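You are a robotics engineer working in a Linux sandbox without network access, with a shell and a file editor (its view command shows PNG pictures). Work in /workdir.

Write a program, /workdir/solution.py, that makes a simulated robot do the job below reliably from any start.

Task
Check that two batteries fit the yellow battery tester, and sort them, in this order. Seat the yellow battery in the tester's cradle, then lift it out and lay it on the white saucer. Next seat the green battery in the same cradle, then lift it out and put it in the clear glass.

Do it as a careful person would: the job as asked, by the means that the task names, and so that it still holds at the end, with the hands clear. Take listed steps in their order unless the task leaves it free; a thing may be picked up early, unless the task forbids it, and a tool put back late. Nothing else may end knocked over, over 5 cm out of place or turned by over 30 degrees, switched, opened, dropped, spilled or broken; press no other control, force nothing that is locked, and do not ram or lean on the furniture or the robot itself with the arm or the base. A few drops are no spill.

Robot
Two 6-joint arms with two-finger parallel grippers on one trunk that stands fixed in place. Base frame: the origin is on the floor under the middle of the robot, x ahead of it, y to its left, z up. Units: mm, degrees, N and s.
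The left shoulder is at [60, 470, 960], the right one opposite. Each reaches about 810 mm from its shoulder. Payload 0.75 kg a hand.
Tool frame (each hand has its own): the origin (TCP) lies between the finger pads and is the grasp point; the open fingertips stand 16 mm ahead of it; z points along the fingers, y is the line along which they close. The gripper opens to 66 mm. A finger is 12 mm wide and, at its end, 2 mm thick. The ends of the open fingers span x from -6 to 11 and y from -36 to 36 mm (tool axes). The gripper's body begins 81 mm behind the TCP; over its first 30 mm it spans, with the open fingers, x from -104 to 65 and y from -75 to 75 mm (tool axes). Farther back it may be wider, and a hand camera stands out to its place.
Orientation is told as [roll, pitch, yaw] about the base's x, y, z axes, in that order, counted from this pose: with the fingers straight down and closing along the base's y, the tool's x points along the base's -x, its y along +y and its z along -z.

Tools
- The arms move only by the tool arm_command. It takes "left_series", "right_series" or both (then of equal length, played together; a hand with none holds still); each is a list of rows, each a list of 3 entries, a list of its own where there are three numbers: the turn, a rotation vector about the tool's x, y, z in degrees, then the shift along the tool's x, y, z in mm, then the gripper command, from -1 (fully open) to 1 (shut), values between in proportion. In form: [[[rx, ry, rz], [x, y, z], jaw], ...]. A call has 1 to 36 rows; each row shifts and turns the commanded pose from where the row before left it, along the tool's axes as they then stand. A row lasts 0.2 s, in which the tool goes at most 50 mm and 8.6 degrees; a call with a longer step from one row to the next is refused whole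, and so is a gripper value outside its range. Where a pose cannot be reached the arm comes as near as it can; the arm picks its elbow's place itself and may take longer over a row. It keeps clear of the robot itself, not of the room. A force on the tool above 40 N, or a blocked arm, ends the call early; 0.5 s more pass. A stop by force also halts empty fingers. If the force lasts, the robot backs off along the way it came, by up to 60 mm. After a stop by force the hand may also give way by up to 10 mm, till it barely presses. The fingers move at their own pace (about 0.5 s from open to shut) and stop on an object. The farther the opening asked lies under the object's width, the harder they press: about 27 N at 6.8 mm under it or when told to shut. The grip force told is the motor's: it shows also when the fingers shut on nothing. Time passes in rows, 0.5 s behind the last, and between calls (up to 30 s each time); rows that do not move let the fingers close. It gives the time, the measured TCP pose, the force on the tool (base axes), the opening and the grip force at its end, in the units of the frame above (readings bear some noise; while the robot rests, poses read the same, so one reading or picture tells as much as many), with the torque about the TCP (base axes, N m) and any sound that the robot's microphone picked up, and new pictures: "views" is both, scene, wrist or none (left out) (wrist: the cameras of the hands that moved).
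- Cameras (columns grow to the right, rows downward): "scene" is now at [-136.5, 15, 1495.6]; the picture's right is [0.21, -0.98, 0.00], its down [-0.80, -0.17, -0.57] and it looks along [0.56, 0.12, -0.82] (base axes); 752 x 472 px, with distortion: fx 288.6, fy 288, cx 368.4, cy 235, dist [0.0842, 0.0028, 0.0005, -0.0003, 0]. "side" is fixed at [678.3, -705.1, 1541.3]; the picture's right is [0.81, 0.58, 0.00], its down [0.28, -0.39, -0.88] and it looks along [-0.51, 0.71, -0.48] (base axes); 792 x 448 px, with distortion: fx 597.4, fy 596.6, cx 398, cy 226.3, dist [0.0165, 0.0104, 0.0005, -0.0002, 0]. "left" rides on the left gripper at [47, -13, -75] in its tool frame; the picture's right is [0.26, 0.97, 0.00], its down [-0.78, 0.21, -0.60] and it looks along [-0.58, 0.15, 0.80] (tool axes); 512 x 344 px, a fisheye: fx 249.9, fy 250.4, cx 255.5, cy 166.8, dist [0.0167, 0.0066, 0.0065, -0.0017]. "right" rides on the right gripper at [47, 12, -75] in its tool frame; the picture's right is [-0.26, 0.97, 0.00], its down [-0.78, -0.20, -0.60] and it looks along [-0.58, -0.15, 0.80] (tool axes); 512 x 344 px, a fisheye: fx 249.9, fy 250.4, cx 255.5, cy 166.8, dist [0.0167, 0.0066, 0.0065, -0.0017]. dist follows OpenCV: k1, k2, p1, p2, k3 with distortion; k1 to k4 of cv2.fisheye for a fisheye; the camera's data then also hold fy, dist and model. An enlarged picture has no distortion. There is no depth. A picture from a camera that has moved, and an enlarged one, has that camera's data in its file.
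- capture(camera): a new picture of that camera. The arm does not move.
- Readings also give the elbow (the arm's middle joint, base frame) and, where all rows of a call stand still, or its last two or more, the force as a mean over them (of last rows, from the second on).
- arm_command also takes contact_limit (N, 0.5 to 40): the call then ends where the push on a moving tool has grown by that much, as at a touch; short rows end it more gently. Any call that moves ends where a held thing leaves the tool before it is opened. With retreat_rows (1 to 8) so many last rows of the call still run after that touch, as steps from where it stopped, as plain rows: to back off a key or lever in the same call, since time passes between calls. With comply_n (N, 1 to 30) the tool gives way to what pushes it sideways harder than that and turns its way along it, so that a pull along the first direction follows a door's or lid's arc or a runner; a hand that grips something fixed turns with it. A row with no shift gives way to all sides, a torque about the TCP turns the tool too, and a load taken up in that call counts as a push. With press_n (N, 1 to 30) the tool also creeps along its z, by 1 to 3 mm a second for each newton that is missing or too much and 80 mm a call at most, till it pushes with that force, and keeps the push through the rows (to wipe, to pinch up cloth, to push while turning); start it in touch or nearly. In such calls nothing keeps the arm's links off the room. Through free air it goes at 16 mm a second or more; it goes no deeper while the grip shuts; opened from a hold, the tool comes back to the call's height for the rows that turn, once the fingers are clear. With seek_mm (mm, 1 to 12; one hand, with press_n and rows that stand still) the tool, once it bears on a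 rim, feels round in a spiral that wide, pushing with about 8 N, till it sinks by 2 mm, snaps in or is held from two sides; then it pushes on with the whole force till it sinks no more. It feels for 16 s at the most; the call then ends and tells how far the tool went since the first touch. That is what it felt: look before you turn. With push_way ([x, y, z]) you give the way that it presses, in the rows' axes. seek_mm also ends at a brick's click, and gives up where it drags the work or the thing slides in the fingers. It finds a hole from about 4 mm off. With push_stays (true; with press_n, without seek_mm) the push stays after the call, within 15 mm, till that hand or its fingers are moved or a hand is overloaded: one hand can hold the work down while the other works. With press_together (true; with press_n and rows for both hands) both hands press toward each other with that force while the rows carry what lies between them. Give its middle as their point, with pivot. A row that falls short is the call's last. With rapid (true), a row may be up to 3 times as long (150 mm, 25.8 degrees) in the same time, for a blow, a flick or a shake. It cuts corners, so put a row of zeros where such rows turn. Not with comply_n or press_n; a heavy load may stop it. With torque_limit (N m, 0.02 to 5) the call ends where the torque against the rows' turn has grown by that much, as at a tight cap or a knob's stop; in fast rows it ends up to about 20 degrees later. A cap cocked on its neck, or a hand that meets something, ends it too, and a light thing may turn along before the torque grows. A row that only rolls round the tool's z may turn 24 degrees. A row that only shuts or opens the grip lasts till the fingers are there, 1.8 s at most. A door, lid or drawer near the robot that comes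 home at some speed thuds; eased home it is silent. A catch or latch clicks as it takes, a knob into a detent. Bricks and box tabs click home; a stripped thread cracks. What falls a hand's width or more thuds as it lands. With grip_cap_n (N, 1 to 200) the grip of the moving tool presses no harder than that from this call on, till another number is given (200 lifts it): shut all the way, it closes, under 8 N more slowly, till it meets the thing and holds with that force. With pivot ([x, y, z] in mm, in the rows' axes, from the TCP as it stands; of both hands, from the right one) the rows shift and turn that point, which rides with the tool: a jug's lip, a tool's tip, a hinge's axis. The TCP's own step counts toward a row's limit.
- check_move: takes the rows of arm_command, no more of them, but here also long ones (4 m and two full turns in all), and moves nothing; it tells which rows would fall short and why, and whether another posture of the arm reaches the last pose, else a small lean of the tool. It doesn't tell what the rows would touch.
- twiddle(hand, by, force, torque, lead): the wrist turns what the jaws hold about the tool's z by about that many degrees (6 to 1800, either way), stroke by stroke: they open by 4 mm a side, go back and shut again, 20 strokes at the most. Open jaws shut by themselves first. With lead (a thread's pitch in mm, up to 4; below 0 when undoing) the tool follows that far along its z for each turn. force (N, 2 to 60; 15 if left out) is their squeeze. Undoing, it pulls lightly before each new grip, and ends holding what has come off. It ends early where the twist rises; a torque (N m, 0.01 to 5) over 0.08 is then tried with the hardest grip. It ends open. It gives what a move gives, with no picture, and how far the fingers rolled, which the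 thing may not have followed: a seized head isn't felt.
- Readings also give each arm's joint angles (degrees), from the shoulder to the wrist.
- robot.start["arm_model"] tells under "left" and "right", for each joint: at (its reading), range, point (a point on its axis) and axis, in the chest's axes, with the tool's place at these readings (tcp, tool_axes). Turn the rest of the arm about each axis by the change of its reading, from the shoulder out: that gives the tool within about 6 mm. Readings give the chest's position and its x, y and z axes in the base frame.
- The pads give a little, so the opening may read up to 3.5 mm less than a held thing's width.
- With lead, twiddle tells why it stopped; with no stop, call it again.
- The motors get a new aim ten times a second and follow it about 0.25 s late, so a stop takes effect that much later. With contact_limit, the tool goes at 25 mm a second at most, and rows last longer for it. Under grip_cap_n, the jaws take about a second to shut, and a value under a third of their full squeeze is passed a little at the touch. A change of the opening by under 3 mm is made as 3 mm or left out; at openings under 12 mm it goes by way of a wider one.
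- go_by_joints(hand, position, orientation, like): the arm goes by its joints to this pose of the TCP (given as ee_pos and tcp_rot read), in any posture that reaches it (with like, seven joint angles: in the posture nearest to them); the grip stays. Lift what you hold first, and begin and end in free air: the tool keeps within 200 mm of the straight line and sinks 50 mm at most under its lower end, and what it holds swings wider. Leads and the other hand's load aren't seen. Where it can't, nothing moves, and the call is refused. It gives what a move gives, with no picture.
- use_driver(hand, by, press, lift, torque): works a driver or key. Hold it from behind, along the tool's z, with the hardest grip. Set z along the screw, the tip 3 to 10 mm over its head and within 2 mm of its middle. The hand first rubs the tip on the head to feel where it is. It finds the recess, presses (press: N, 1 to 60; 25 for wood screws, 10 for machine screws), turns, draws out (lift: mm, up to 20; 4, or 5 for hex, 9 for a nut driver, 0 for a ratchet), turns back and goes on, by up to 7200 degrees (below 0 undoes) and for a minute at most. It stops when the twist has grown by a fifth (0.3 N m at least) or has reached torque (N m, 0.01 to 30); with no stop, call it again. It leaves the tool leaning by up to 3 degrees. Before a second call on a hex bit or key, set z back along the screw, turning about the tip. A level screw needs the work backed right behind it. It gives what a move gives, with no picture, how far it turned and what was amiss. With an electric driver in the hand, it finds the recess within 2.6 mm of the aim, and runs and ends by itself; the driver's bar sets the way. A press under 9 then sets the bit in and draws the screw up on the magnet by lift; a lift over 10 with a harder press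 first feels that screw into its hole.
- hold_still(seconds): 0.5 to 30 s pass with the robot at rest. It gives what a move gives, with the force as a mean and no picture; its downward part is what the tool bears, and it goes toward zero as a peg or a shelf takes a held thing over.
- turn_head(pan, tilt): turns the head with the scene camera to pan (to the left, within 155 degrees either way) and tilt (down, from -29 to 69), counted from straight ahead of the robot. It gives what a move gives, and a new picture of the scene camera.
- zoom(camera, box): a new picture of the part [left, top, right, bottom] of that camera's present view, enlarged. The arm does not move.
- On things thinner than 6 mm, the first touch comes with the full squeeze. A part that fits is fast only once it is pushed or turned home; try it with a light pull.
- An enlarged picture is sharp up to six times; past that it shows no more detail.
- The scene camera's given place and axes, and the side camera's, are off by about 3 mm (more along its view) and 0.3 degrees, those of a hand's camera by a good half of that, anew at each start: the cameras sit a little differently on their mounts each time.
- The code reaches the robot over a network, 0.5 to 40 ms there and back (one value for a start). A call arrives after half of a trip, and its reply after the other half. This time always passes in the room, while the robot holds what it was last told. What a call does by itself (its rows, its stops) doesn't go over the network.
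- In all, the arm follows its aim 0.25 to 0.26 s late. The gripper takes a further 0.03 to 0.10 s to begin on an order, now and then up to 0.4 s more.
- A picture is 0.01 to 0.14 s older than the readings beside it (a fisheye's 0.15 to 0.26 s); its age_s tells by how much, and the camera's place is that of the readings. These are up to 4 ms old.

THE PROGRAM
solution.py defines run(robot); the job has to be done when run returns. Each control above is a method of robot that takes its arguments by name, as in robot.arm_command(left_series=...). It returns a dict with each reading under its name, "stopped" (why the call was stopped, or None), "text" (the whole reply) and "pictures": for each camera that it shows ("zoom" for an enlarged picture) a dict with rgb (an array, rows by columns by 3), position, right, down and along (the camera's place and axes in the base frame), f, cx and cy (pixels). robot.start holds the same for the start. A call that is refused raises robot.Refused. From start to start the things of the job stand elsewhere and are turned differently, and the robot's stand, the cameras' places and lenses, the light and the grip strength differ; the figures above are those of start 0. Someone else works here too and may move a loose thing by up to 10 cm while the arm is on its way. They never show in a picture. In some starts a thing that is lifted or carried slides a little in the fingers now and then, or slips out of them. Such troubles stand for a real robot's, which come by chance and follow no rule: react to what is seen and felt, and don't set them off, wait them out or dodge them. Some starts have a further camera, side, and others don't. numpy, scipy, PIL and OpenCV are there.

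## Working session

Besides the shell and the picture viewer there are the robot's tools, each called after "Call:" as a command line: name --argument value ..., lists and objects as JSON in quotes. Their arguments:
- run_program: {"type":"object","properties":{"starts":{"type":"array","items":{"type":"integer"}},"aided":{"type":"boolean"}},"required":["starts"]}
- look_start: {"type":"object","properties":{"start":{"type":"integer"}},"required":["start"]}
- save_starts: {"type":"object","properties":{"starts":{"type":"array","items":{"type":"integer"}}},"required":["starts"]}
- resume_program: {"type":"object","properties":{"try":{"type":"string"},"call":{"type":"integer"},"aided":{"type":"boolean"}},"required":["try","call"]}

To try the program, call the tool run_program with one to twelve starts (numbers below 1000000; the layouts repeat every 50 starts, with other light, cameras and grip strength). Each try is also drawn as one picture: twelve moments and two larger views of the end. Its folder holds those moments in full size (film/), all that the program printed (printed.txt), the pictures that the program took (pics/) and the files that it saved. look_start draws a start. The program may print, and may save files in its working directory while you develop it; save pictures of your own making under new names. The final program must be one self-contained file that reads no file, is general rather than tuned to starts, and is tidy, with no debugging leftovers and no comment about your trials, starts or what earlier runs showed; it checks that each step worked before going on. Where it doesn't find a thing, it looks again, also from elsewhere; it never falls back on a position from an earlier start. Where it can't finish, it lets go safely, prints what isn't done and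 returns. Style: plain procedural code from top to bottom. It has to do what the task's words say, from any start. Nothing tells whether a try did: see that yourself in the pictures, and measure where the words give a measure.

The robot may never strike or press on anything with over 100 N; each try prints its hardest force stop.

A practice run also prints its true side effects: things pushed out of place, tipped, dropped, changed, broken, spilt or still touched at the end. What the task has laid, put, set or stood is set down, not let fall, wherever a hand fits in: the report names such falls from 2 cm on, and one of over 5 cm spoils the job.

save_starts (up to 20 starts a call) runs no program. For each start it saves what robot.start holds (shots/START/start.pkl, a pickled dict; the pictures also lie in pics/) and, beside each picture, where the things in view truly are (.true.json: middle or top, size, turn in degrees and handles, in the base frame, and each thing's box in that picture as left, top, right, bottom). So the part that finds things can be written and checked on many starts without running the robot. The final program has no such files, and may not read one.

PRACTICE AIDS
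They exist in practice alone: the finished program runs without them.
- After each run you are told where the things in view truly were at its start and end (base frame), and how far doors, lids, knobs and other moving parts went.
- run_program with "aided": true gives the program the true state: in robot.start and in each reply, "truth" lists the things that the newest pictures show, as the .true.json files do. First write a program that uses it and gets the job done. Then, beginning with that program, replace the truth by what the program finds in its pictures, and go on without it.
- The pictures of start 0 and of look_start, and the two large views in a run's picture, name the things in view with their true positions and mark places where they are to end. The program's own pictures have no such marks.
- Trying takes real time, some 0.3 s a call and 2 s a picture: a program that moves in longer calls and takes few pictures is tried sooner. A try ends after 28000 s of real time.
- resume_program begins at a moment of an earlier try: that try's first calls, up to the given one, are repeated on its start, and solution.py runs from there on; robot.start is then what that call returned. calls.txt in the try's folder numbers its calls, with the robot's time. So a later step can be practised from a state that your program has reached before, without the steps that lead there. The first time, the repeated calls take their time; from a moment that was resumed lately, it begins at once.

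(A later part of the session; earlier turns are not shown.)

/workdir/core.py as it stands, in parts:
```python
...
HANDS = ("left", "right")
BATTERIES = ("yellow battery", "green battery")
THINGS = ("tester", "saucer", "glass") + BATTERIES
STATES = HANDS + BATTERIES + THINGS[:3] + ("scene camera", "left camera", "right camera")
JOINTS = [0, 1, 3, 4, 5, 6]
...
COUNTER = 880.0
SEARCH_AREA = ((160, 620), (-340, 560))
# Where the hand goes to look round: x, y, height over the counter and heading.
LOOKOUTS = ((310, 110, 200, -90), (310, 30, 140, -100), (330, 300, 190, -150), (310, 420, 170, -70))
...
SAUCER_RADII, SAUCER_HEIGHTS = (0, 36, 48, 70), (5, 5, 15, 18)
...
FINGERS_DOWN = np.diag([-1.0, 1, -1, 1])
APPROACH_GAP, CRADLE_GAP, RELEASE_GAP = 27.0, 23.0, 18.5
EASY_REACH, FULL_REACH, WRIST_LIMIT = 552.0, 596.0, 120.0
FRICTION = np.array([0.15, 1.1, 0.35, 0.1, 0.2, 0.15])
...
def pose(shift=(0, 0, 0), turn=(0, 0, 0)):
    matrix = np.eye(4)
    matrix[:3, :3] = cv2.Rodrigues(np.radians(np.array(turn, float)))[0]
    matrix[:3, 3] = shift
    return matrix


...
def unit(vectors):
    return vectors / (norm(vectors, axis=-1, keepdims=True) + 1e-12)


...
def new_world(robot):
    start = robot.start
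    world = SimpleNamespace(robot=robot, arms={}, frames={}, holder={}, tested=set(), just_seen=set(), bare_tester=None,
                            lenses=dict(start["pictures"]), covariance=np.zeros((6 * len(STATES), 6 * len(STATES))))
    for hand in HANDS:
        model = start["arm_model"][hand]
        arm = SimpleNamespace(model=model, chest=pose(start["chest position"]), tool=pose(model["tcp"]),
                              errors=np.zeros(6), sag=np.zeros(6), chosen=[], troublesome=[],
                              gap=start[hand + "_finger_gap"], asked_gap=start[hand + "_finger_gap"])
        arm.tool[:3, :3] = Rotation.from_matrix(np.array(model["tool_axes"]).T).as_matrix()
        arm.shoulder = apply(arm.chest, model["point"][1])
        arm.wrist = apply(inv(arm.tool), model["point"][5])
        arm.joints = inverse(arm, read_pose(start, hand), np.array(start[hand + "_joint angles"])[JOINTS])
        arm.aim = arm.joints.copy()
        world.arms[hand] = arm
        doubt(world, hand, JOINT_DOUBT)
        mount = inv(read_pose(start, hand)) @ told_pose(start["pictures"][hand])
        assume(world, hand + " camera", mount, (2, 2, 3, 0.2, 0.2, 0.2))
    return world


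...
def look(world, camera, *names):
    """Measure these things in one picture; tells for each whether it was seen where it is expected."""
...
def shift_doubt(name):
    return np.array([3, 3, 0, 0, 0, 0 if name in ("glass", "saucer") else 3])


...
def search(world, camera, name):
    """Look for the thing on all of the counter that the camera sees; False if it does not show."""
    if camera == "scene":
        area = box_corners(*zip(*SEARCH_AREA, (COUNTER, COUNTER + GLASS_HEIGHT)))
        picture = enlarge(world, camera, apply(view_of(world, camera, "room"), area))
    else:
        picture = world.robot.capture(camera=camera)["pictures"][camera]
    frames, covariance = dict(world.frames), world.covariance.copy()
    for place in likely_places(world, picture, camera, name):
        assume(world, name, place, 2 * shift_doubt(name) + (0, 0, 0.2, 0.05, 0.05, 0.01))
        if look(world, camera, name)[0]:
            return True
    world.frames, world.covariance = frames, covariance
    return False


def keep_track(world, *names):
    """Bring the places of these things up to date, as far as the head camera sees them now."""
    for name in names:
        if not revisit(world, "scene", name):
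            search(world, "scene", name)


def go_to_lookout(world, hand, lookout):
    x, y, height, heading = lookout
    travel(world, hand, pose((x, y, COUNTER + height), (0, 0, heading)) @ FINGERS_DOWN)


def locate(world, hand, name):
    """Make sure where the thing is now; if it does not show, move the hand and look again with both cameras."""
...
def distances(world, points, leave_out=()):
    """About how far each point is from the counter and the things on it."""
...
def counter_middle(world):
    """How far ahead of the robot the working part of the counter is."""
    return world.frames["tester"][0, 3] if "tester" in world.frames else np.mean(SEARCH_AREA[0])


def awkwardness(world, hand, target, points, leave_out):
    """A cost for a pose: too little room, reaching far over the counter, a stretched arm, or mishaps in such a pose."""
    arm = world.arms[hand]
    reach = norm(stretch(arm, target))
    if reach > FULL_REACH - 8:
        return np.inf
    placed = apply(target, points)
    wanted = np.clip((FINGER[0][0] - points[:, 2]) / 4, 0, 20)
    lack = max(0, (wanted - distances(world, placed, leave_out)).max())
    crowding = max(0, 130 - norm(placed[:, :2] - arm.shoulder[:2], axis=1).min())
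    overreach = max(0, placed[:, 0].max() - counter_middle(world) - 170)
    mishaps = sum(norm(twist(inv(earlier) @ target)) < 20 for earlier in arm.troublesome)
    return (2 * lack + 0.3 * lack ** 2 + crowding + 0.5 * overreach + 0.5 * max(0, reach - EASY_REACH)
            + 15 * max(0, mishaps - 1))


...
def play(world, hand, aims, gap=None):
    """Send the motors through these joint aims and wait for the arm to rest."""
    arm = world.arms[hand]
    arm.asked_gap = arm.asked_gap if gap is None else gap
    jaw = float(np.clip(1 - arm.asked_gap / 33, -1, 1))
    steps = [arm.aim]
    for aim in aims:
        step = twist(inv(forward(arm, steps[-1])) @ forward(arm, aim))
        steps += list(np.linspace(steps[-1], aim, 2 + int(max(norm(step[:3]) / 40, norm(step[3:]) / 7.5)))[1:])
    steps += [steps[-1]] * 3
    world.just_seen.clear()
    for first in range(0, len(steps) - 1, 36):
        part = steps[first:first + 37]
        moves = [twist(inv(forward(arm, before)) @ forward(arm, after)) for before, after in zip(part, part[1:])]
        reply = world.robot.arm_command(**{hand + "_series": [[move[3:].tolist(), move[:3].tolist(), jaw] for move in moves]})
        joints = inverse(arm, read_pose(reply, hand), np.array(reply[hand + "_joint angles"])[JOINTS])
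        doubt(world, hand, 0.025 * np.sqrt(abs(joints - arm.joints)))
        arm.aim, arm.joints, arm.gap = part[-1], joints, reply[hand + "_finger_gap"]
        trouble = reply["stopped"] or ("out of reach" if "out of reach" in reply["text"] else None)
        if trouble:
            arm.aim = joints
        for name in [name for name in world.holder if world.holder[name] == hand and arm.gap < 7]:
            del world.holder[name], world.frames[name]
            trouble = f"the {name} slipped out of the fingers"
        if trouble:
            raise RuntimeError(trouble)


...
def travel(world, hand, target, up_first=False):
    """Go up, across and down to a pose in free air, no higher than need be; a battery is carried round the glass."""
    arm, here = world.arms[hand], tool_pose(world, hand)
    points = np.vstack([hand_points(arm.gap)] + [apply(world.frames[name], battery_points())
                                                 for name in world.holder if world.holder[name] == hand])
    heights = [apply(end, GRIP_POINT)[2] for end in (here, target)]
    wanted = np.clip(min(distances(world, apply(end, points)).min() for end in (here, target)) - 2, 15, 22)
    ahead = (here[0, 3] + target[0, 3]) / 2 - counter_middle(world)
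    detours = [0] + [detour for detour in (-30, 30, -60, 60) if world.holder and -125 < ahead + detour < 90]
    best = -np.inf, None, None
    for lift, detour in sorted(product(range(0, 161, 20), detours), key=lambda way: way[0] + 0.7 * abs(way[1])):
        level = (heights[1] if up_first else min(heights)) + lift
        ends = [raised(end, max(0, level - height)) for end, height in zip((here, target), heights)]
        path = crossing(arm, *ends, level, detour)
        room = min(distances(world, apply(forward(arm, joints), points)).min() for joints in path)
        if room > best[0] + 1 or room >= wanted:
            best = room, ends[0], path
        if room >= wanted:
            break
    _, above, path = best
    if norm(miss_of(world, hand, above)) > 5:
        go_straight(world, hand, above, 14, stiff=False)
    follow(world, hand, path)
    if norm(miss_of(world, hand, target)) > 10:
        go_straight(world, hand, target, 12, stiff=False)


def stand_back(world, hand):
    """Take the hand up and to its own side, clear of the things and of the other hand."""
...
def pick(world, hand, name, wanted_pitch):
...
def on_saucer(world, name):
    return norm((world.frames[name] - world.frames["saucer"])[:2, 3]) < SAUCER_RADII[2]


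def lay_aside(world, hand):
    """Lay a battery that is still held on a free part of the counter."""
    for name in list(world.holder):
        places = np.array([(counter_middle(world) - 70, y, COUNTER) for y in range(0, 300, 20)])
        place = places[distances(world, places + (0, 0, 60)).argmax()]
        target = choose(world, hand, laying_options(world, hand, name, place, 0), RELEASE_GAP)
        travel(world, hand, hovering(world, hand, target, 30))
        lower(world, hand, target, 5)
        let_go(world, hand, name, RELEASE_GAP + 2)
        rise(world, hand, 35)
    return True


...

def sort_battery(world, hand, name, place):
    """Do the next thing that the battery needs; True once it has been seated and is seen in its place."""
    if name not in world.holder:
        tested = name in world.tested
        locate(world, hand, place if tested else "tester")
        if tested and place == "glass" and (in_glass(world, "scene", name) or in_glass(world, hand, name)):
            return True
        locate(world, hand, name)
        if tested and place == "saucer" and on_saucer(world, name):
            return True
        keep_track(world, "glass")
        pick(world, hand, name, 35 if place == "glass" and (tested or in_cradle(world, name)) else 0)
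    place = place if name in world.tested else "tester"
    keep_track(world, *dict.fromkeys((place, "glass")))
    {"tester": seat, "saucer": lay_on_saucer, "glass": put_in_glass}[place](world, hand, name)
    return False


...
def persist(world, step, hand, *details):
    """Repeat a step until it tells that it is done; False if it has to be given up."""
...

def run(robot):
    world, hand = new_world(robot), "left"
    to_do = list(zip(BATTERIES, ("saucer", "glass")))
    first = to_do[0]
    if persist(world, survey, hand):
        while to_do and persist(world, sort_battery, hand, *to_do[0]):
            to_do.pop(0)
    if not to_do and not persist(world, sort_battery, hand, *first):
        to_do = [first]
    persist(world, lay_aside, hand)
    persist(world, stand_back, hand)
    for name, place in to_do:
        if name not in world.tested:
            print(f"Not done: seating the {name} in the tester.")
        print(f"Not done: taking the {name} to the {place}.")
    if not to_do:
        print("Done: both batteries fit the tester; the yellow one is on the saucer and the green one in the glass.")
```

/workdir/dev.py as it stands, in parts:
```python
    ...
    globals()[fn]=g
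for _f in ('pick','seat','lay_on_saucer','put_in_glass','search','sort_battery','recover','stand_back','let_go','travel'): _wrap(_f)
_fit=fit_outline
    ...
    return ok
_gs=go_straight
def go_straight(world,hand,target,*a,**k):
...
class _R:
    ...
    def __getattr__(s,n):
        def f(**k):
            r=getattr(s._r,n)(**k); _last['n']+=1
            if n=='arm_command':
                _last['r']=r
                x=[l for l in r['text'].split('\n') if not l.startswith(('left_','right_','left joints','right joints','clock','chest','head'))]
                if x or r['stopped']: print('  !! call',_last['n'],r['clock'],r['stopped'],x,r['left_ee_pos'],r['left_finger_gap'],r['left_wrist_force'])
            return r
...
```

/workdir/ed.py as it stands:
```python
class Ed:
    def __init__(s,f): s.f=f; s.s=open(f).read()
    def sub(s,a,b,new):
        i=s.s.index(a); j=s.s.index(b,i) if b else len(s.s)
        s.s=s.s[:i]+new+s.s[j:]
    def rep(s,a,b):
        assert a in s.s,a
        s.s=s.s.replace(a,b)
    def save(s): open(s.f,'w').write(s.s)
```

Call:
run_program --starts '[1505,1610,2331,2432]'

```text
start 1505: the program ran to its end; ended at 196 s after 173 calls; force stops 0; side effects: none; picture: runs/018_start1505/film.png
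truly, at the start (base frame, mm): rechargeable battery middle [420.0, 82.0, 887.0], turned 22.0 degrees; battery tester cradle top [352.0, 200.0, 898.0], turned 0.0 degrees; saucer middle [404.0, -67.0, 889.0], turned -54.0 degrees; rechargeable battery middle [254.0, 341.0, 887.0], turned -57.0 degrees; water glass middle [385.0, 349.0, 926.0], turned 117.0 degrees; encoder enter key middle [404.0, 493.0, 917.0], slid to -0.0 (shut 0.0, open 2.0); encoder nine key middle [427.0, 493.0, 917.0], slid to -0.0 (shut 0.0, open 2.0); encoder zero key middle [404.0, 518.0, 917.0], slid to -0.0 (shut 0.0, open 2.0); returned key card middle [278.0, 510.0, 880.0], turned -98.0 degrees; encoder eight key middle [427.0, 518.0, 917.0], slid to -0.0 (shut 0.0, open 2.0); encoder six key middle [450.0, 493.0, 917.0], slid to -0.0 (shut 0.0, open 2.0); encoder clear key middle [404.0, 543.0, 917.0], slid to -0.0 (shut 0.0, open 2.0); encoder five key middle [450.0, 518.0, 917.0], slid to -0.0 (shut 0.0, open 2.0); encoder seven key middle [427.0, 543.0, 917.0], slid to -0.0 (shut 0.0, open 2.0); encoder three key middle [473.0, 493.0, 917.0], slid to -0.0 (shut 0.0, open 2.0); battery test button middle [392.0, 200.0, 900.0], slid to -0.0 (shut 0.0, open 2.0)
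truly, at the end (base frame, mm): rechargeable battery middle [396.0, -58.0, 892.0], turned 30.0 degrees; battery tester cradle top [358.0, 199.0, 898.0], turned -2.0 degrees; saucer middle [404.0, -67.0, 889.0], turned -54.0 degrees; rechargeable battery middle [386.0, 349.0, 901.0], turned -50.0 degrees; water glass middle [385.0, 349.0, 926.0], turned 117.0 degrees; encoder enter key middle [404.0, 493.0, 917.0], slid to -0.0 (shut 0.0, open 2.0); encoder nine key middle [427.0, 493.0, 917.0], slid to -0.0 (shut 0.0, open 2.0); encoder zero key middle [404.0, 518.0, 917.0], slid to -0.0 (shut 0.0, open 2.0); encoder six key middle [450.0, 493.0, 917.0], slid to -0.0 (shut 0.0, open 2.0); encoder eight key middle [427.0, 518.0, 917.0], slid to -0.0 (shut 0.0, open 2.0); battery test button middle [398.0, 198.0, 900.0], slid to -0.0 (shut 0.0, open 2.0); returned key card middle [278.0, 510.0, 880.0], turned -98.0 degrees; encoder clear key middle [404.0, 543.0, 917.0], slid to -0.0 (shut 0.0, open 2.0); encoder three key middle [473.0, 493.0, 917.0], slid to -0.0 (shut 0.0, open 2.0); battery tester middle [396.0, 198.0, 893.0], turned -92.0 degrees; encoder five key middle [450.0, 518.0, 917.0], slid to -0.0 (shut 0.0, open 2.0)
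truly, parts that move: encoder enter key slides from 0 (shut) to 2 (open) mm: -0 at the start, -0 to -0 on the way, -0 at the end; encoder nine key slides from 0 (shut) to 2 (open) mm: -0 at the start, -0 to -0 on the way, -0 at the end; encoder zero key slides from 0 (shut) to 2 (open) mm: -0 at the start, -0 to -0 on the way, -0 at the end; encoder eight key slides from 0 (shut) to 2 (open) mm: -0 at the start, -0 to -0 on the way, -0 at the end; encoder six key slides from 0 (shut) to 2 (open) mm: -0 at the start, -0 to -0 on the way, -0 at the end; encoder clear key slides from 0 (shut) to 2 (open) mm: -0 at the start, -0 to -0 on the way, -0 at the end; encoder five key slides from 0 (shut) to 2 (open) mm: -0 at the start, -0 to -0 on the way, -0 at the end; encoder seven key slides from 0 (shut) to 2 (open) mm: -0 at the start, -0 to -0 on the way, -0 at the end
FAKE tester [-21.3  55.7   0. ]
Trying again: the tester was not where it had been seen
FAKE saucer [ 50.1 -58.3   0. ]
Trying again: the saucer was not where it had been seen
FAKE green battery [-56.8 -22.6   0. ]
Trying again: the green battery was not where it had been seen
FAKE tester [70.2 17.6  0. ]
Trying again: the tester was not where it had been seen
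FAKE glass [-11.4 -74.1   0. ]
Trying again: the glass was not where it had been seen
Done

start 1610: the program ran to its end; ended at 199 s after 167 calls; force stops 0; side effects: none; picture: runs/018_start1610/film.png
truly, at the start (base frame, mm): rechargeable battery middle [244.0, 238.0, 887.0], turned -22.0 degrees; battery tester cradle top [352.0, 200.0, 898.0], turned 0.0 degrees; saucer middle [403.0, -84.0, 889.0], turned 98.0 degrees; rechargeable battery middle [375.0, 319.0, 887.0], turned 28.0 degrees; water glass middle [254.0, 352.0, 926.0], turned 149.0 degrees; encoder enter key middle [404.0, 493.0, 917.0], slid to -0.0 (shut 0.0, open 2.0); encoder zero key middle [404.0, 518.0, 917.0], slid to -0.0 (shut 0.0, open 2.0); encoder nine key middle [427.0, 493.0, 917.0], slid to -0.0 (shut 0.0, open 2.0); encoder eight key middle [427.0, 518.0, 917.0], slid to -0.0 (shut 0.0, open 2.0); encoder clear key middle [404.0, 543.0, 917.0], slid to -0.0 (shut 0.0, open 2.0); encoder six key middle [450.0, 493.0, 917.0], slid to -0.0 (shut 0.0, open 2.0); encoder seven key middle [427.0, 543.0, 917.0], slid to -0.0 (shut 0.0, open 2.0); encoder five key middle [450.0, 518.0, 917.0], slid to -0.0 (shut 0.0, open 2.0); encoder three key middle [473.0, 493.0, 917.0], slid to -0.0 (shut 0.0, open 2.0); returned key card middle [278.0, 510.0, 880.0], turned -98.0 degrees; encoder four key middle [450.0, 543.0, 917.0], slid to -0.0 (shut 0.0, open 2.0)
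truly, at the end (base frame, mm): rechargeable battery middle [399.0, -84.0, 892.0], turned -150.0 degrees; battery tester cradle top [354.0, 200.0, 898.0], turned 0.0 degrees; saucer middle [403.0, -84.0, 889.0], turned 98.0 degrees; rechargeable battery middle [255.0, 352.0, 900.0], turned -27.0 degrees; water glass middle [254.0, 352.0, 926.0], turned 149.0 degrees; encoder enter key middle [404.0, 493.0, 917.0], slid to -0.0 (shut 0.0, open 2.0); encoder nine key middle [427.0, 493.0, 917.0], slid to -0.0 (shut 0.0, open 2.0); encoder zero key middle [404.0, 518.0, 917.0], slid to -0.0 (shut 0.0, open 2.0); battery test button middle [394.0, 200.0, 900.0], slid to -0.0 (shut 0.0, open 2.0); encoder six key middle [450.0, 493.0, 917.0], slid to -0.0 (shut 0.0, open 2.0); encoder eight key middle [427.0, 518.0, 917.0], slid to -0.0 (shut 0.0, open 2.0); battery tester middle [392.0, 200.0, 893.0], turned -90.0 degrees; returned key card middle [278.0, 510.0, 880.0], turned -98.0 degrees; encoder clear key middle [404.0, 543.0, 917.0], slid to -0.0 (shut 0.0, open 2.0); encoder three key middle [473.0, 493.0, 917.0], slid to -0.0 (shut 0.0, open 2.0); encoder five key middle [450.0, 518.0, 917.0], slid to -0.0 (shut 0.0, open 2.0)
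truly, parts that move: encoder enter key slides from 0 (shut) to 2 (open) mm: -0 at the start, -0 to -0 on the way, -0 at the end; encoder zero key slides from 0 (shut) to 2 (open) mm: -0 at the start, -0 to -0 on the way, -0 at the end; encoder nine key slides from 0 (shut) to 2 (open) mm: -0 at the start, -0 to -0 on the way, -0 at the end; encoder eight key slides from 0 (shut) to 2 (open) mm: -0 at the start, -0 to -0 on the way, -0 at the end; encoder clear key slides from 0 (shut) to 2 (open) mm: -0 at the start, -0 to -0 on the way, -0 at the end; encoder six key slides from 0 (shut) to 2 (open) mm: -0 at the start, -0 to -0 on the way, -0 at the end; encoder seven key slides from 0 (shut) to 2 (open) mm: -0 at the start, -0 to -0 on the way, -0 at the end; encoder five key slides from 0 (shut) to 2 (open) mm: -0 at the start, -0 to -0 on the way, -0 at the end
FAKE tester [43.4 44.4  0. ]
Trying again: the tester was not where it had been seen
FAKE saucer [ 58.3 -20.    0. ]
Trying again: the saucer was not where it had been seen
FAKE green battery [-5.3 15.9  0. ]
Trying again: the green battery was not where it had been seen
FAKE tester [32.5 62.6  0. ]
Trying again: the tester was not where it had been seen
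FAKE glass [-65.   47.2   0. ]
Trying again: the glass was not where it had been seen
Done

start 2331: the program ran to its end; ended at 193 s after 175 calls; force stops 0; side effects: none; picture: runs/018_start2331/film.png
truly, at the start (base frame, mm): rechargeable battery middle [266.0, 40.0, 887.0], turned -101.0 degrees; battery tester cradle top [352.0, 100.0, 898.0], turned 0.0 degrees; saucer middle [358.0, -166.0, 889.0], turned -129.0 degrees; rechargeable battery middle [285.0, 309.0, 887.0], turned 151.0 degrees; water glass middle [408.0, 257.0, 926.0], turned -131.0 degrees; encoder enter key middle [404.0, 393.0, 917.0], slid to -0.0 (shut 0.0, open 2.0); encoder nine key middle [427.0, 393.0, 917.0], slid to -0.0 (shut 0.0, open 2.0); encoder zero key middle [404.0, 418.0, 917.0], slid to -0.0 (shut 0.0, open 2.0); encoder eight key middle [427.0, 418.0, 917.0], slid to -0.0 (shut 0.0, open 2.0); encoder six key middle [450.0, 393.0, 917.0], slid to -0.0 (shut 0.0, open 2.0); encoder clear key middle [404.0, 443.0, 917.0], slid to -0.0 (shut 0.0, open 2.0); returned key card middle [278.0, 410.0, 880.0], turned -98.0 degrees; encoder five key middle [450.0, 418.0, 917.0], slid to -0.0 (shut 0.0, open 2.0); encoder seven key middle [427.0, 443.0, 917.0], slid to -0.0 (shut 0.0, open 2.0); encoder three key middle [473.0, 393.0, 917.0], slid to -0.0 (shut 0.0, open 2.0); encoder four key middle [450.0, 443.0, 917.0], slid to -0.0 (shut 0.0, open 2.0)
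truly, at the end (base frame, mm): rechargeable battery middle [352.0, -156.0, 892.0], turned -151.0 degrees; battery tester cradle top [353.0, 99.0, 898.0], turned 0.0 degrees; saucer middle [358.0, -166.0, 889.0], turned -129.0 degrees; rechargeable battery middle [408.0, 257.0, 897.0], turned 85.0 degrees; water glass middle [408.0, 257.0, 926.0], turned -131.0 degrees; encoder enter key middle [404.0, 393.0, 917.0], slid to -0.0 (shut 0.0, open 2.0); encoder zero key middle [404.0, 418.0, 917.0], slid to -0.0 (shut 0.0, open 2.0); encoder nine key middle [427.0, 393.0, 917.0], slid to -0.0 (shut 0.0, open 2.0); encoder clear key middle [404.0, 443.0, 917.0], slid to -0.0 (shut 0.0, open 2.0); encoder eight key middle [427.0, 418.0, 917.0], slid to -0.0 (shut 0.0, open 2.0); encoder six key middle [450.0, 393.0, 917.0], slid to -0.0 (shut 0.0, open 2.0); encoder seven key middle [427.0, 443.0, 917.0], slid to -0.0 (shut 0.0, open 2.0); encoder five key middle [450.0, 418.0, 917.0], slid to -0.0 (shut 0.0, open 2.0); returned key card middle [278.0, 410.0, 880.0], turned -98.0 degrees; encoder four key middle [450.0, 443.0, 917.0], slid to -0.0 (shut 0.0, open 2.0); encoder three key middle [473.0, 393.0, 917.0], slid to -0.0 (shut 0.0, open 2.0)
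truly, parts that move: encoder enter key slides from 0 (shut) to 2 (open) mm: -0 at the start, -0 to -0 on the way, -0 at the end; encoder nine key slides from 0 (shut) to 2 (open) mm: -0 at the start, -0 to -0 on the way, -0 at the end; encoder zero key slides from 0 (shut) to 2 (open) mm: -0 at the start, -0 to -0 on the way, -0 at the end; encoder eight key slides from 0 (shut) to 2 (open) mm: -0 at the start, -0 to -0 on the way, -0 at the end; encoder six key slides from 0 (shut) to 2 (open) mm: -0 at the start, -0 to -0 on the way, -0 at the end; encoder clear key slides from 0 (shut) to 2 (open) mm: -0 at the start, -0 to -0 on the way, -0 at the end; encoder five key slides from 0 (shut) to 2 (open) mm: -0 at the start, -0 to -0 on the way, -0 at the end; encoder seven key slides from 0 (shut) to 2 (open) mm: -0 at the start, -0 to -0 on the way, -0 at the end
FAKE tester [ -6.8 -95.9   0. ]
Trying again: the tester was not where it had been seen
FAKE saucer [56.9 72.3  0. ]
Trying again: the saucer was not where it had been seen
FAKE green battery [-30.1  -6.1   0. ]
Trying again: the green battery was not where it had been seen
FAKE tester [-25.4  45.8   0. ]
Trying again: the tester was not where it had been seen
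FAKE glass [-0.2 26.7  0. ]
Trying again: the glass was not where it had been seen
Done

start 2432: the program ran to its end; ended at 196 s after 181 calls; force stops 0; side effects: rechargeable battery was let fall 4 cm into its place; picture: runs/018_start2432/film.png
truly, at the start (base frame, mm): rechargeable battery middle [223.0, 96.0, 887.0], turned 102.0 degrees; battery tester cradle top [352.0, 150.0, 898.0], turned 0.0 degrees; saucer middle [370.0, -107.0, 889.0], turned -126.0 degrees; rechargeable battery middle [227.0, 268.0, 887.0], turned 113.0 degrees; water glass middle [408.0, 340.0, 926.0], turned 156.0 degrees; encoder enter key middle [404.0, 443.0, 917.0], slid to -0.0 (shut 0.0, open 2.0); encoder zero key middle [404.0, 468.0, 917.0], slid to -0.0 (shut 0.0, open 2.0); encoder nine key middle [427.0, 443.0, 917.0], slid to -0.0 (shut 0.0, open 2.0); encoder eight key middle [427.0, 468.0, 917.0], slid to -0.0 (shut 0.0, open 2.0); encoder clear key middle [404.0, 493.0, 917.0], slid to -0.0 (shut 0.0, open 2.0); encoder six key middle [450.0, 443.0, 917.0], slid to -0.0 (shut 0.0, open 2.0); encoder seven key middle [427.0, 493.0, 917.0], slid to -0.0 (shut 0.0, open 2.0); encoder five key middle [450.0, 468.0, 917.0], slid to -0.0 (shut 0.0, open 2.0); encoder three key middle [473.0, 443.0, 917.0], slid to -0.0 (shut 0.0, open 2.0); encoder four key middle [450.0, 493.0, 917.0], slid to -0.0 (shut 0.0, open 2.0); encoder two key middle [473.0, 468.0, 917.0], slid to -0.0 (shut 0.0, open 2.0)
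truly, at the end (base frame, mm): rechargeable battery middle [389.0, -130.0, 892.0], turned 41.0 degrees; battery tester cradle top [349.0, 150.0, 898.0], turned 0.0 degrees; saucer middle [370.0, -107.0, 889.0], turned -126.0 degrees; rechargeable battery middle [408.0, 340.0, 897.0], turned 66.0 degrees; water glass middle [408.0, 340.0, 926.0], turned 156.0 degrees; encoder enter key middle [404.0, 443.0, 917.0], slid to -0.0 (shut 0.0, open 2.0); encoder nine key middle [427.0, 443.0, 917.0], slid to -0.0 (shut 0.0, open 2.0); encoder zero key middle [404.0, 468.0, 917.0], slid to -0.0 (shut 0.0, open 2.0); encoder eight key middle [427.0, 468.0, 917.0], slid to -0.0 (shut 0.0, open 2.0); encoder six key middle [450.0, 443.0, 917.0], slid to -0.0 (shut 0.0, open 2.0); encoder clear key middle [404.0, 493.0, 917.0], slid to -0.0 (shut 0.0, open 2.0); encoder five key middle [450.0, 468.0, 917.0], slid to -0.0 (shut 0.0, open 2.0); returned key card middle [278.0, 460.0, 880.0], turned -98.0 degrees; encoder seven key middle [427.0, 493.0, 917.0], slid to -0.0 (shut 0.0, open 2.0); encoder three key middle [473.0, 443.0, 917.0], slid to -0.0 (shut 0.0, open 2.0); encoder four key middle [450.0, 493.0, 917.0], slid to -0.0 (shut 0.0, open 2.0)
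truly, parts that move: encoder enter key slides from 0 (shut) to 2 (open) mm: -0 at the start, -0 to -0 on the way, -0 at the end; encoder zero key slides from 0 (shut) to 2 (open) mm: -0 at the start, -0 to -0 on the way, -0 at the end; encoder nine key slides from 0 (shut) to 2 (open) mm: -0 at the start, -0 to -0 on the way, -0 at the end; encoder eight key slides from 0 (shut) to 2 (open) mm: -0 at the start, -0 to -0 on the way, -0 at the end; encoder clear key slides from 0 (shut) to 2 (open) mm: -0 at the start, -0 to -0 on the way, -0 at the end; encoder six key slides from 0 (shut) to 2 (open) mm: -0 at the start, -0 to -0 on the way, -0 at the end; encoder seven key slides from 0 (shut) to 2 (open) mm: -0 at the start, -0 to -0 on the way, -0 at the end; encoder five key slides from 0 (shut) to 2 (open) mm: -0 at the start, -0 to -0 on the way, -0 at the end
Trying again: the yellow battery slipped out of the fingers
FAKE tester [25.1 10.1  0. ]
Trying again: the tester was not where it had been seen
FAKE saucer [12.4 22.5  0. ]
Trying again: the yellow battery slipped out of the fingers
FAKE green battery [42.8 75.2  0. ]
Trying again: the green battery was not where it had been seen
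FAKE tester [  1.  -62.5   0. ]
Trying again: the tester was not where it had been seen
FAKE glass [-20.5   0.6   0. ]
Trying again: the glass was not where it had been seen
Done
```

```bash
cd /workdir && grep -v '^    J' runs/018_start2432/log.txt | awk '/>> pick/{p=1} /green battery., .glass/{p=0} p' | grep -v -E ' fingers (ok)|>> travel|glass' | sed -E 's/err \[.*//; s/the commanded pose is now the measured one//g' | cut -c1-220; grep RELEASE runs/018_start2432/log.txt
```

```text
>> pick ['left', 'yellow battery', 0] call 21
  choose left [   0.    0. -100.] [ 67.1  16.3 100.1  -0.   63.6 -10.8] reach 433
  gap 27.0 -> 26.9 F 0.0
  M15 left yellow battery ok share 0.93 chi 2 d [-1.2  0.9 -1.1 -0.1 -0.3 -0.4] at [217.9  95.6 886.9] 
  go [218.   95.5 898. ] miss [-0.2 -0.8  3.1] tilt [-0.4 -1.4  0.1] F 13 c25
  M17 left yellow battery ok share 0.90 chi 2 d [-0.1 -0.1 -1.2  0.  -0.2  0.1] at [217.7  95.7 886.9] 
  go [217.7  95.5 886. ] miss [-0.4  0.5 -0.1] tilt [-0.2 -0.8  0.1] F 10 c27
  gap 0 -> 12.6 F 28.7
  !! call 29 28.9 stopped in row 6 (left hand): the held thing left the tool;  ['stopped in row 6 (left hand): the held thing left the tool; '] [218.6, 85.5, 927.9] 0.0 [1.4, -0.6, -0.9]
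Trying again: the yellow battery slipped out of the fingers
>> recover ['left', 1] call 29
>> sort_battery ['left', 'yellow battery', 'saucer'] call 29
  M18 scene tester FAIL share 0.13 chi 0 d [-0.7 -0.  -0.1 -0.1  0.  -0.1] at [346.6 150.3 898. ] err 
  M19 left tester ok share 0.92 chi 1 d [-1.3 -0.   1.3 -0.3 -0.2  0.2] at [345. 151. 898.] 
  M20 scene tester FAIL share 0.13 chi 0 d [ 0.7 -0.7 -0.  -0.   0.  -0.4] at [345. 151. 898.] err 
>> search ['scene', 'tester'] call 32
>> search ['scene', 'yellow battery'] call 33
>> search ['left', 'yellow battery'] call 34
  M21 left yellow battery ok share 0.89 chi 1 d [-1.8 -1.4  0.2  0.   0.4  2.3] at [220.5  94.7 886.9] 
>> pick ['left', 'yellow battery', 0] call 39
  choose left [   0.    0. -100.] [ 66.9  16.6  99.7  -0.   63.8 -10.9] reach 434
  gap 27.0 -> 26.9 F 0.1
  M25 left yellow battery ok share 0.93 chi 7 d [-0.1 -0.4 -2.6 -0.2 -0.7 -0.3] at [220.8  94.2 886.9] 
  go [220.8  94.  898. ] miss [ 0.8  1.6 -0. ] tilt [-0.  -1.1 -0.1] F 6 c43
  M27 left yellow battery ok share 0.92 chi 4 d [-0.7  0.1 -2.  -0.1 -0.5  0.1] at [220.3  94.1 886.8] 
  go [220.3  93.9 898.9] miss [-0.2 -1.1 -0.1] tilt [-0.2 -0.6  0.4] F 3 c45
  go [220.3  93.9 885.9] miss [-0.6  0.1  1.2] tilt [ 0.   0.3 -0. ] F 5 c46
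  gap 0 -> 12.6 F 28.6
  go [221.   93.9 914.4] miss [0.4 0.1 0.1] tilt [-0.5 -2.9 -0. ] F 14 c48
  M28 scene tester FAIL share 0.17 chi 0 d [ 1.7 -0.8  0.1 -0.   0.  -0.5] at [344.6 151.3 898.1] err 
>> search ['scene', 'tester'] call 49
FAKE tester [25.1 10.1  0. ]
>> seat ['left', 'yellow battery'] call 52
  choose left [   0.    1. -100.] [ 45.6  19.7  90.9  -0.4  69.5 -83.1] reach 465
  go [220.6  93.8 934.2] miss [ 0.5 -0.9  1.1] tilt [0.  0.2 0. ] F 9 c53
  M30 left tester FAIL share 0.03 chi 20 d [18.8 12.3  1.3 -0.1 -0.4  0.5] at [369.8 161.4 898.1] 
  M31 scene tester FAIL share 0.05 chi 10 d [ -2.1 -18.5  -0.   -0.    0.    0.9] at [369.8 161.4 898.1] err 
  M32 left tester FAIL share 0.04 chi 11 d [18.4 12.7  0.5 -0.  -0.1 -0.1] at [369.8 161.4 898.1] 
>> search ['scene', 'tester'] call 57
>> search ['left', 'tester'] call 58
  M33 left tester ok share 0.90 chi 3 d [-1.  -1.2  1.6 -0.3 -0.   0.2] at [346.  151.7 898.1] 
Trying again: the tester was not where it had been seen
>> recover ['left', 2] call 60
>> sort_battery ['left', 'yellow battery', 'saucer'] call 60
  M34 scene tester FAIL share 0.50 chi 1 d [ 0.5 -0.8  0.1  0.3  0.1  0.7] at [346.  151.7 898.1] err 
>> search ['scene', 'tester'] call 61
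>> seat ['left', 'yellow battery'] call 63
  choose left [  -0.    1. -100.] [ 48.5  18.6  92.6  -0.3  69.2 -41.2] reach 460
  go [334.  190.8 946.5] miss [-0.4  0.9  0.1] tilt [-0.1 -0.   0. ] F 9 c64
  go [300.  151.2 926.5] miss [-0.9  0.8 -0.3] tilt [ 0.   0.1 -0.2] F 7 c66
  M36 left tester ok share 0.95 chi 1 d [-0.3  0.   0.5  0.   0.4  0.1] at [346.7 151.5 898.1] 
  go [346.9 151.  920.4] miss [-0.3  0.4  1.1] tilt [-0.  -0.  -0.1] F 14 c69
  M37 left tester ok share 1.03 chi 1 d [ 0.4 -0.  -0.8  0.1 -0.3  0.1] at [346.3 151.7 898.1] 
  go [346.3 151.4 908.7] miss [-0.6  0.8 -1.3] tilt [-0.3 -0.6 -0.1] F 5 c71
>> let_go ['left', 'yellow battery', 23.0] call 71
   RELEASE mid [346.8 150.9 912.4] low 905.2 axis [ -1. 100.  -1.] toolz [   0.   -0. -100.]
  gap 23.0 -> 22.4 F 0.2
  go [346.9 150.6 940.1] miss [ 0.7 -0.9  1. ] tilt [-2.1 -2.1  0. ] F 10 c73
>> sort_battery ['left', 'yellow battery', 'saucer'] call 73
  M38 scene tester ok share 0.66 chi 2 d [ 1.1 -0.5 -1.   0.3  0.1  0.5] at [346.6 150.9 898.1] err 
  M39 scene yellow battery ok share 0.96 chi 0 d [ 1.9 -2.1 -1.8 -0.   0.  -0.2] at [347.3 152.1 904.9] err 
>> pick ['left', 'yellow battery', 0] call 76
  choose left [   0.    0. -100.] [ 48.3  18.3  92.7  -0.   69.  -40.9] reach 459
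  M42 left tester ok share 0.97 chi 1 d [-0.2  0.4  0.2 -0.1 -0.2 -0.6] at [346.5 150.7 898.1] 
  go [346.5 152.  918.9] miss [-0.9  1.   0.4] tilt [-0.7 -0.9 -0.1] F 7 c78
  M44 left tester ok share 0.96 chi 1 d [ 0.1  0.1 -0.3 -0.1 -0.1  0. ] at [346.4 150.8 898.1] 
  go [346.4 152.1 918.8] miss [ 0.  -0.1  0. ] tilt [-0.5 -0.5 -0. ] F 8 c80
  go [346.4 152.1 903.9] miss [ 0.2 -1.  -2.6] tilt [ 0.4  0.5 -0. ] F 15 c81
  gap 0 -> 12.6 F 28.9
  go [346.8 153.1 936.2] miss [-0.1 -0.1  3.6] tilt [-2. -2.  0.] F 15 c83
  M45 scene saucer ok share 1.00 chi 1 d [ 3.4 -0.8 -4.3 -0.1 -0.2  0. ] at [ 363.2 -106.   880. ] err 
FAKE saucer [12.4 22.5  0. ]
>> lay_on_saucer ['left', 'yellow battery'] call 85
  choose left [ 21. -37. -91.] [ 60.6  41.1  60.2  -0.2  53.7 -89.3] reach 551
  go [347.  153.2 951.8] miss [ 1.1 -0.9  1.5] tilt [ 0.  -0.1  0. ] F 9 c86
  !! call 88 95.1 stopped in row 5 (left hand): the held thing left the tool;  ['stopped in row 5 (left hand): the held thing left the tool; '] [364.8, -76.4, 942.9] 0.0 [-6.3, 9.1, -3.7]
Trying again: the yellow battery slipped out of the fingers
>> recover ['left', 1] call 88
>> sort_battery ['left', 'yellow battery', 'saucer'] call 88
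  M47 scene saucer FAIL share 1.00 chi 62 d [  4.7 -24.5  -2.5   0.3   0.   -0.4] at [375.5 -83.6 880. ] err 
  M48 left saucer ok share 0.97 chi 23 d [  4.6 -24.2  -3.4  -0.3   0.4  -0.6] at [ 373.8 -100.   880. ] 
  M49 scene tester ok share 0.78 chi 1 d [-2.8 -0.1  0.5 -0.   0.  -0.7] at [345.5 151.8 898.1] err 
>> search ['scene', 'yellow battery'] call 91
  M50 scene yellow battery FAIL share 0.15 chi 0 d [ 1.7  1.5 -0.  -0.  -0.   1.2] at [ 378.  -156.   903.8] err 
  M51 scene yellow battery FAIL share 0.43 chi 0 d [-0.   2.2  0.   0.  -0.  -0.3] at [470.  128.  886.9] err 
  M52 scene yellow battery FAIL share 0.22 chi 1 d [-4.6 -2.4  0.2  0.   0.   3.5] at [ 357.  -121.   891.9] err 
>> search ['left', 'yellow battery'] call 95
  M53 left yellow battery FAIL share 0.17 chi 7 d [ -1.9  -2.9   0.5  -0.1   0.3 -15.4] at [390.  -98.  891.9] 
  M54 left yellow battery FAIL share 0.49 chi 22 d [ 27.2 -10.   -2.6   0.   -0.4  -7.6] at [ 394.  -120.   891.9] 
  M55 left yellow battery FAIL share 0.23 chi 2 d [ 5.1 -1.2  0.2 -0.1  0.2 -5.4] at [ 418.  -126.   903.3] 
  M56 scene tester ok share 0.80 chi 0 d [-0.2 -0.   0.2 -0.   0.  -0. ] at [345.5 151.8 898.1] err 
>> search ['scene', 'yellow battery'] call 101
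  M57 scene yellow battery ok share 0.77 chi 4 d [ 4.3 -4.5 -1.1 -0.   0.1 11.7] at [ 386.5 -128.6  891.9] err 
>> pick ['left', 'green battery', 0] call 105
  choose left [   0.    0. -100.] [ 32.3 -12.5 136.5  -0.   55.9 -59.1] reach 278
  gap 27.0 -> 26.9 F 0.0
  M61 left green battery FAIL share 0.00 chi 0 d [ 0. -0.  0. -0.  0.  0.] at [264.7 344.5 886.9] 
  M62 scene tester ok share 0.80 chi 0 d [-0.1 -0.   0.1 -0.   0.   0. ] at [345.2 151.8 898.1] err 
  M63 scene green battery FAIL share 0.00 chi 0 d [-0.  0.  0. -0. -0.  0.] at [264.7 344.5 886.9] err 
  M64 left green battery FAIL share 0.00 chi 0 d [0. 0. 0. 0. 0. 0.] at [264.7 344.5 886.9] 
>> search ['scene', 'green battery'] call 111
  M65 scene green battery ok share 0.95 chi 1 d [-0.4  3.6  4.9  0.  -0.   3. ] at [258.9 192.8 886.9] err 
Trying again: the green battery was not where it had been seen
>> recover ['left', 1] call 113
>> pick ['left', 'green battery', 0] call 114
  choose left [   0.    0. -100.] [ 54.5   5.5 115.7  -0.   58.9 -12.6] reach 371
  M68 left green battery ok share 0.95 chi 5 d [-0.6 -5.2 -3.  -0.6 -0.   0.9] at [259.2 192.8 886.9] 
  go [259.2 192.6 898. ] miss [ 0.  -0.5  0.6] tilt [-0.1 -1.1 -0.1] F 10 c117
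  M70 left green battery ok share 0.88 chi 2 d [-0.4 -0.   0.7  0.1  0.4  0.1] at [259.2 192.6 886.9] 
  go [259.3 192.5 886. ] miss [ 0.8  0.1 -0.9] tilt [ 0.1 -0.2  0. ] F 12 c119
  gap 0 -> 12.6 F 28.8
  go [259.  192.2 916.8] miss [ 0.1  1.  -0.8] tilt [-0.9 -3.8 -0.1] F 10 c121
  M71 scene tester FAIL share 0.45 chi 1 d [-0.2  0.1  0.2  0.3  0.   0.7] at [345.4 151.5 898.1] err 
>> search ['scene', 'tester'] call 122
FAKE tester [  1.  -62.5   0. ]
>> seat ['left', 'green battery'] call 125
  choose left [  -0.   -0. -100.] [ 53.3  27.2  78.3   0.1  74.5 -44.8] reach 505
  M73 left tester FAIL share 0.07 chi 4 d [-6.9  0.8 -0.2  0.   0.  -1.4] at [346.5  89.  898.1] 
  M74 scene tester FAIL share 0.03 chi 37 d [12.3 25.2  0.4  0.  -0.  -4.8] at [346.5  89.  898.1] err 
  M75 left tester FAIL share 0.02 chi 25 d [ 8.3 27.3  0.1  0.   0.1 -1.4] at [346.5  89.  898.1] 
>> search ['scene', 'tester'] call 129
>> search ['left', 'tester'] call 130
  M76 left tester ok share 0.99 chi 10 d [-4.   0.8  4.1  0.2  0.3  0.6] at [344.9 153.1 898.1] 
Trying again: the tester was not where it had been seen
>> recover ['left', 2] call 132
>> pick ['left', 'green battery', 35] call 147
  choose left [  1. -57. -82.] [ 32.7   5.7 118.4  43.6  43.8 -85.6] reach 360
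  go [344.7 153.1 959.9] miss [-0.6  1.   0.1] tilt [-0.1 -0.2 -0.2] F 9 c148
  go [346.1 168.5 949.3] miss [1.6 0.2 1.8] tilt [ 0.6  0.  -0.4] F 7 c150
  M85 left tester ok share 0.87 chi 10 d [-0.5  2.9  0.8  0.   0.3 -0.7] at [345.5 152.4 898.1] 
  go [345.3 170.  921.1] miss [-0.1 -0.3  2.3] tilt [-0.9 -0.5  0.1] F 10 c152
  M87 left tester ok share 0.82 chi 2 d [-0.3  0.5 -0.1  0.   0.1 -0.2] at [345.4 152.5 898.1] 
  go [345.3 170.2 906.1] miss [-0.9  0.7 -2.6] tilt [-0.2 -0.2  0.2] F 9 c154
  gap 0 -> 12.6 F 28.3
  go [346.6 169.4 938.7] miss [ 0.2 -0.1 -0.8] tilt [-2.3 -1.8  0.1] F 12 c156
  choose left [  7.  16. -98.] [ 26.5   1.2 109.3 -10.6  70.4 -83. ] reach 397
  go [ 346.4  169.5 1028.9] miss [-1.  -0.4 -0.6] tilt [-0.3 -0.  -0.2] F 9 c159
>> recover ['left', 1] call 163
   RELEASE mid [346.8 150.9 912.4] low 905.2 axis [ -1. 100.  -1.] toolz [   0.   -0. -100.]
   RELEASE mid [345.  153.1 909.6] low 902.5 axis [ -0. 100.   0.] toolz [   1.    0. -100.]
   RELEASE mid [399.9 341.4 930.3] low 908.1 axis [31. 66. 68.] toolz [  -0.   10. -100.]
```

```bash
cd /workdir && cp core.py core_018.py && cat > e4.py <<'E'
from ed import Ed
e=Ed('core.py')
e.rep('STATES = HANDS + BATTERIES + THINGS[:3] + (','STATES = HANDS + THINGS + (')
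e.rep("# Where the hand goes to look round: x, y, height over the counter and heading.","# Where the left hand goes to look round: x, y, height over the counter and heading.")
e.rep('''tested=set(), just_seen=set(), bare_tester=None,
                            lenses=dict(start["pictures"]), covariance=np.zeros((6 * len(STATES), 6 * len(STATES))))''','''tested=set(), dropped=set(), just_seen=set(),
                            bare_tester=None, lenses=dict(start["pictures"]), covariance=np.zeros([6 * len(STATES)] * 2))''')
e.rep('''    return np.array([3, 3, 0, 0, 0, 0 if name in ("glass", "saucer") else 3])''','''    return np.array([5, 5, 0, 0, 0, 0 if name in ("glass", "saucer") else 5])''')
e.rep("2 * shift_doubt(name) + (0, 0, 0.2, 0.05, 0.05, 0.01)","shift_doubt(name) + (1, 1, 0.2, 0.05, 0.05, 0.01)")
e.rep('''    x, y, height, heading = lookout
''','''    x, y, height, heading = lookout if hand == "left" else np.multiply(lookout, (1, -1, 1, -1))
''')
e.rep('''            del world.holder[name], world.frames[name]
''','''            del world.holder[name], world.frames[name]
            world.dropped.add(name)
''')
e.rep("for end in (here, target)) - 2, 15, 22)","for end in (here, target)) - 5, 15, 22)")
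e.rep("product(range(0, 161, 20), detours)","product(range(0, 161, 10), detours)")
e.rep('''    """Lay a battery that is still held on a free part of the counter."""
    for name in list(world.holder):
        places = np.array([(counter_middle(world) - 70, y, COUNTER) for y in range(0, 300, 20)])
        place = places[distances(world, places + (0, 0, 60)).argmax()]
''','''    """Lay a battery that is still held on a free part of the counter, where the left hand reaches it."""
    for name in list(world.holder):
        places = [np.array([counter_middle(world) - short, y, COUNTER]) for short in (70, 110) for y in range(-60, 260, 20)]
        others = [world.frames[other][:3, 3] for other in THINGS if other in world.frames and other != name]
        place = max((place for place in places if max(distance_from(world, side, place) for side in (hand, "left")) < 560),
                    key=lambda place: norm(others - place, axis=1).min())
''')
e.rep('''def awkwardness(''','''def distance_from(world, hand, place):
    """How far the place is from that arm's shoulder, seen from above."""
    return norm((place - world.arms[hand].shoulder)[:2])


def awkwardness(''')
e.rep('''def sort_battery(''','''def fetch(world, hand, name, place):
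    """Take a battery that lies too far off for the other hand, and lay it on the saucer if it is due there."""
    if name not in world.holder:
        locate(world, hand, name)
        outward = unit((world.frames[name][:3, 3] - world.arms[hand].shoulder) * (1, 1, 0))
        heading = np.degrees(np.arctan2(outward[1], outward[0]))
        travel(world, hand, pose(world.frames[name][:3, 3] - 50 * outward + (0, 0, 70), (0, 0, heading)) @ FINGERS_DOWN)
        look(world, hand, "fingers", "saucer", name)
        pick(world, hand, name, 0)
    if name in world.tested and place == "saucer":
        lay_on_saucer(world, hand, name)
    return True


def sort_battery(''')
e.rep('''    """Do the next thing that the battery needs; True once it has been seated and is seen in its place."""''','''    """Do the next thing that the battery needs; True once it has been seated and is seen in its place.

    A battery that has fallen on the saucer is taken up again and laid down.
    """''')
e.rep('''        if tested and place == "saucer" and on_saucer(world, name):
            return True
        keep_track(world, "glass")
''','''        if tested and place == "saucer" and on_saucer(world, name) and name not in world.dropped:
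            return True
        world.dropped.discard(name)
        keep_track(world, "glass")
        from_left, from_right = (distance_from(world, side, world.frames[name][:3, 3]) for side in HANDS)
        if from_left > max(from_right, LEANING_REACH):
            stand_back(world, hand)
            fetched = persist(world, fetch, "right", name, place)
            if not withdraw(world, "right") or not (fetched or on_saucer(world, name)):
                raise LookupError(f"the {name} is not to be reached")
            return False
''')
e.rep("EASY_REACH, FULL_REACH, WRIST_LIMIT = 552.0, 596.0, 120.0","EASY_REACH, FULL_REACH, LEANING_REACH, WRIST_LIMIT = 552.0, 596.0, 612.0, 120.0")
e.rep('''    return norm((world.frames[name] - world.frames["saucer"])[:2, 3]) < SAUCER_RADII[2]''','''    return name in world.frames and norm((world.frames[name] - world.frames["saucer"])[:2, 3]) < SAUCER_RADII[2]''')
e.rep('''def run(robot):''','''def withdraw(world, hand):
    """Empty the hand safely and take it out of the way."""
    persist(world, lay_aside, hand)
    return persist(world, stand_back, hand)


def run(robot):''')
e.rep('''    persist(world, lay_aside, hand)
    persist(world, stand_back, hand)
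    for name''','''    withdraw(world, hand)
    for name''')
e.save()
d=Ed('dev.py')
d.rep("'let_go','travel')","'let_go','travel','fetch','lay_aside')")
d.rep("_gs=go_straight","""_mh=measure_held
def measure_held(world,hand,name):
    o=_mh(world,hand,name); print('  held moved %.1f'%o,world.frames[name][:3,3],world.frames[name][:3,0]*100); return o
_gs=go_straight""")
d.rep("r['left_ee_pos'],r['left_finger_gap'],r['left_wrist_force']","*[r[list(k)[0][:-6]+q] for q in ('ee_pos','finger_gap','wrist_force')]")
d.save()
E
python e4.py && cat > fake2.py <<'E'

# ---- exercise the right hand: re-lay once, then lay aside once
_n=[0]
_los=lay_on_saucer
def lay_on_saucer(world,hand,name):
    _n[0]+=1
    if _n[0]==3: return
    _los(world,hand,name)
    if _n[0]<3: world.dropped.add(name)
E
cat core.py dev.py fake2.py > solution.py; python -c "import solution"
```

```text
(no output)
```

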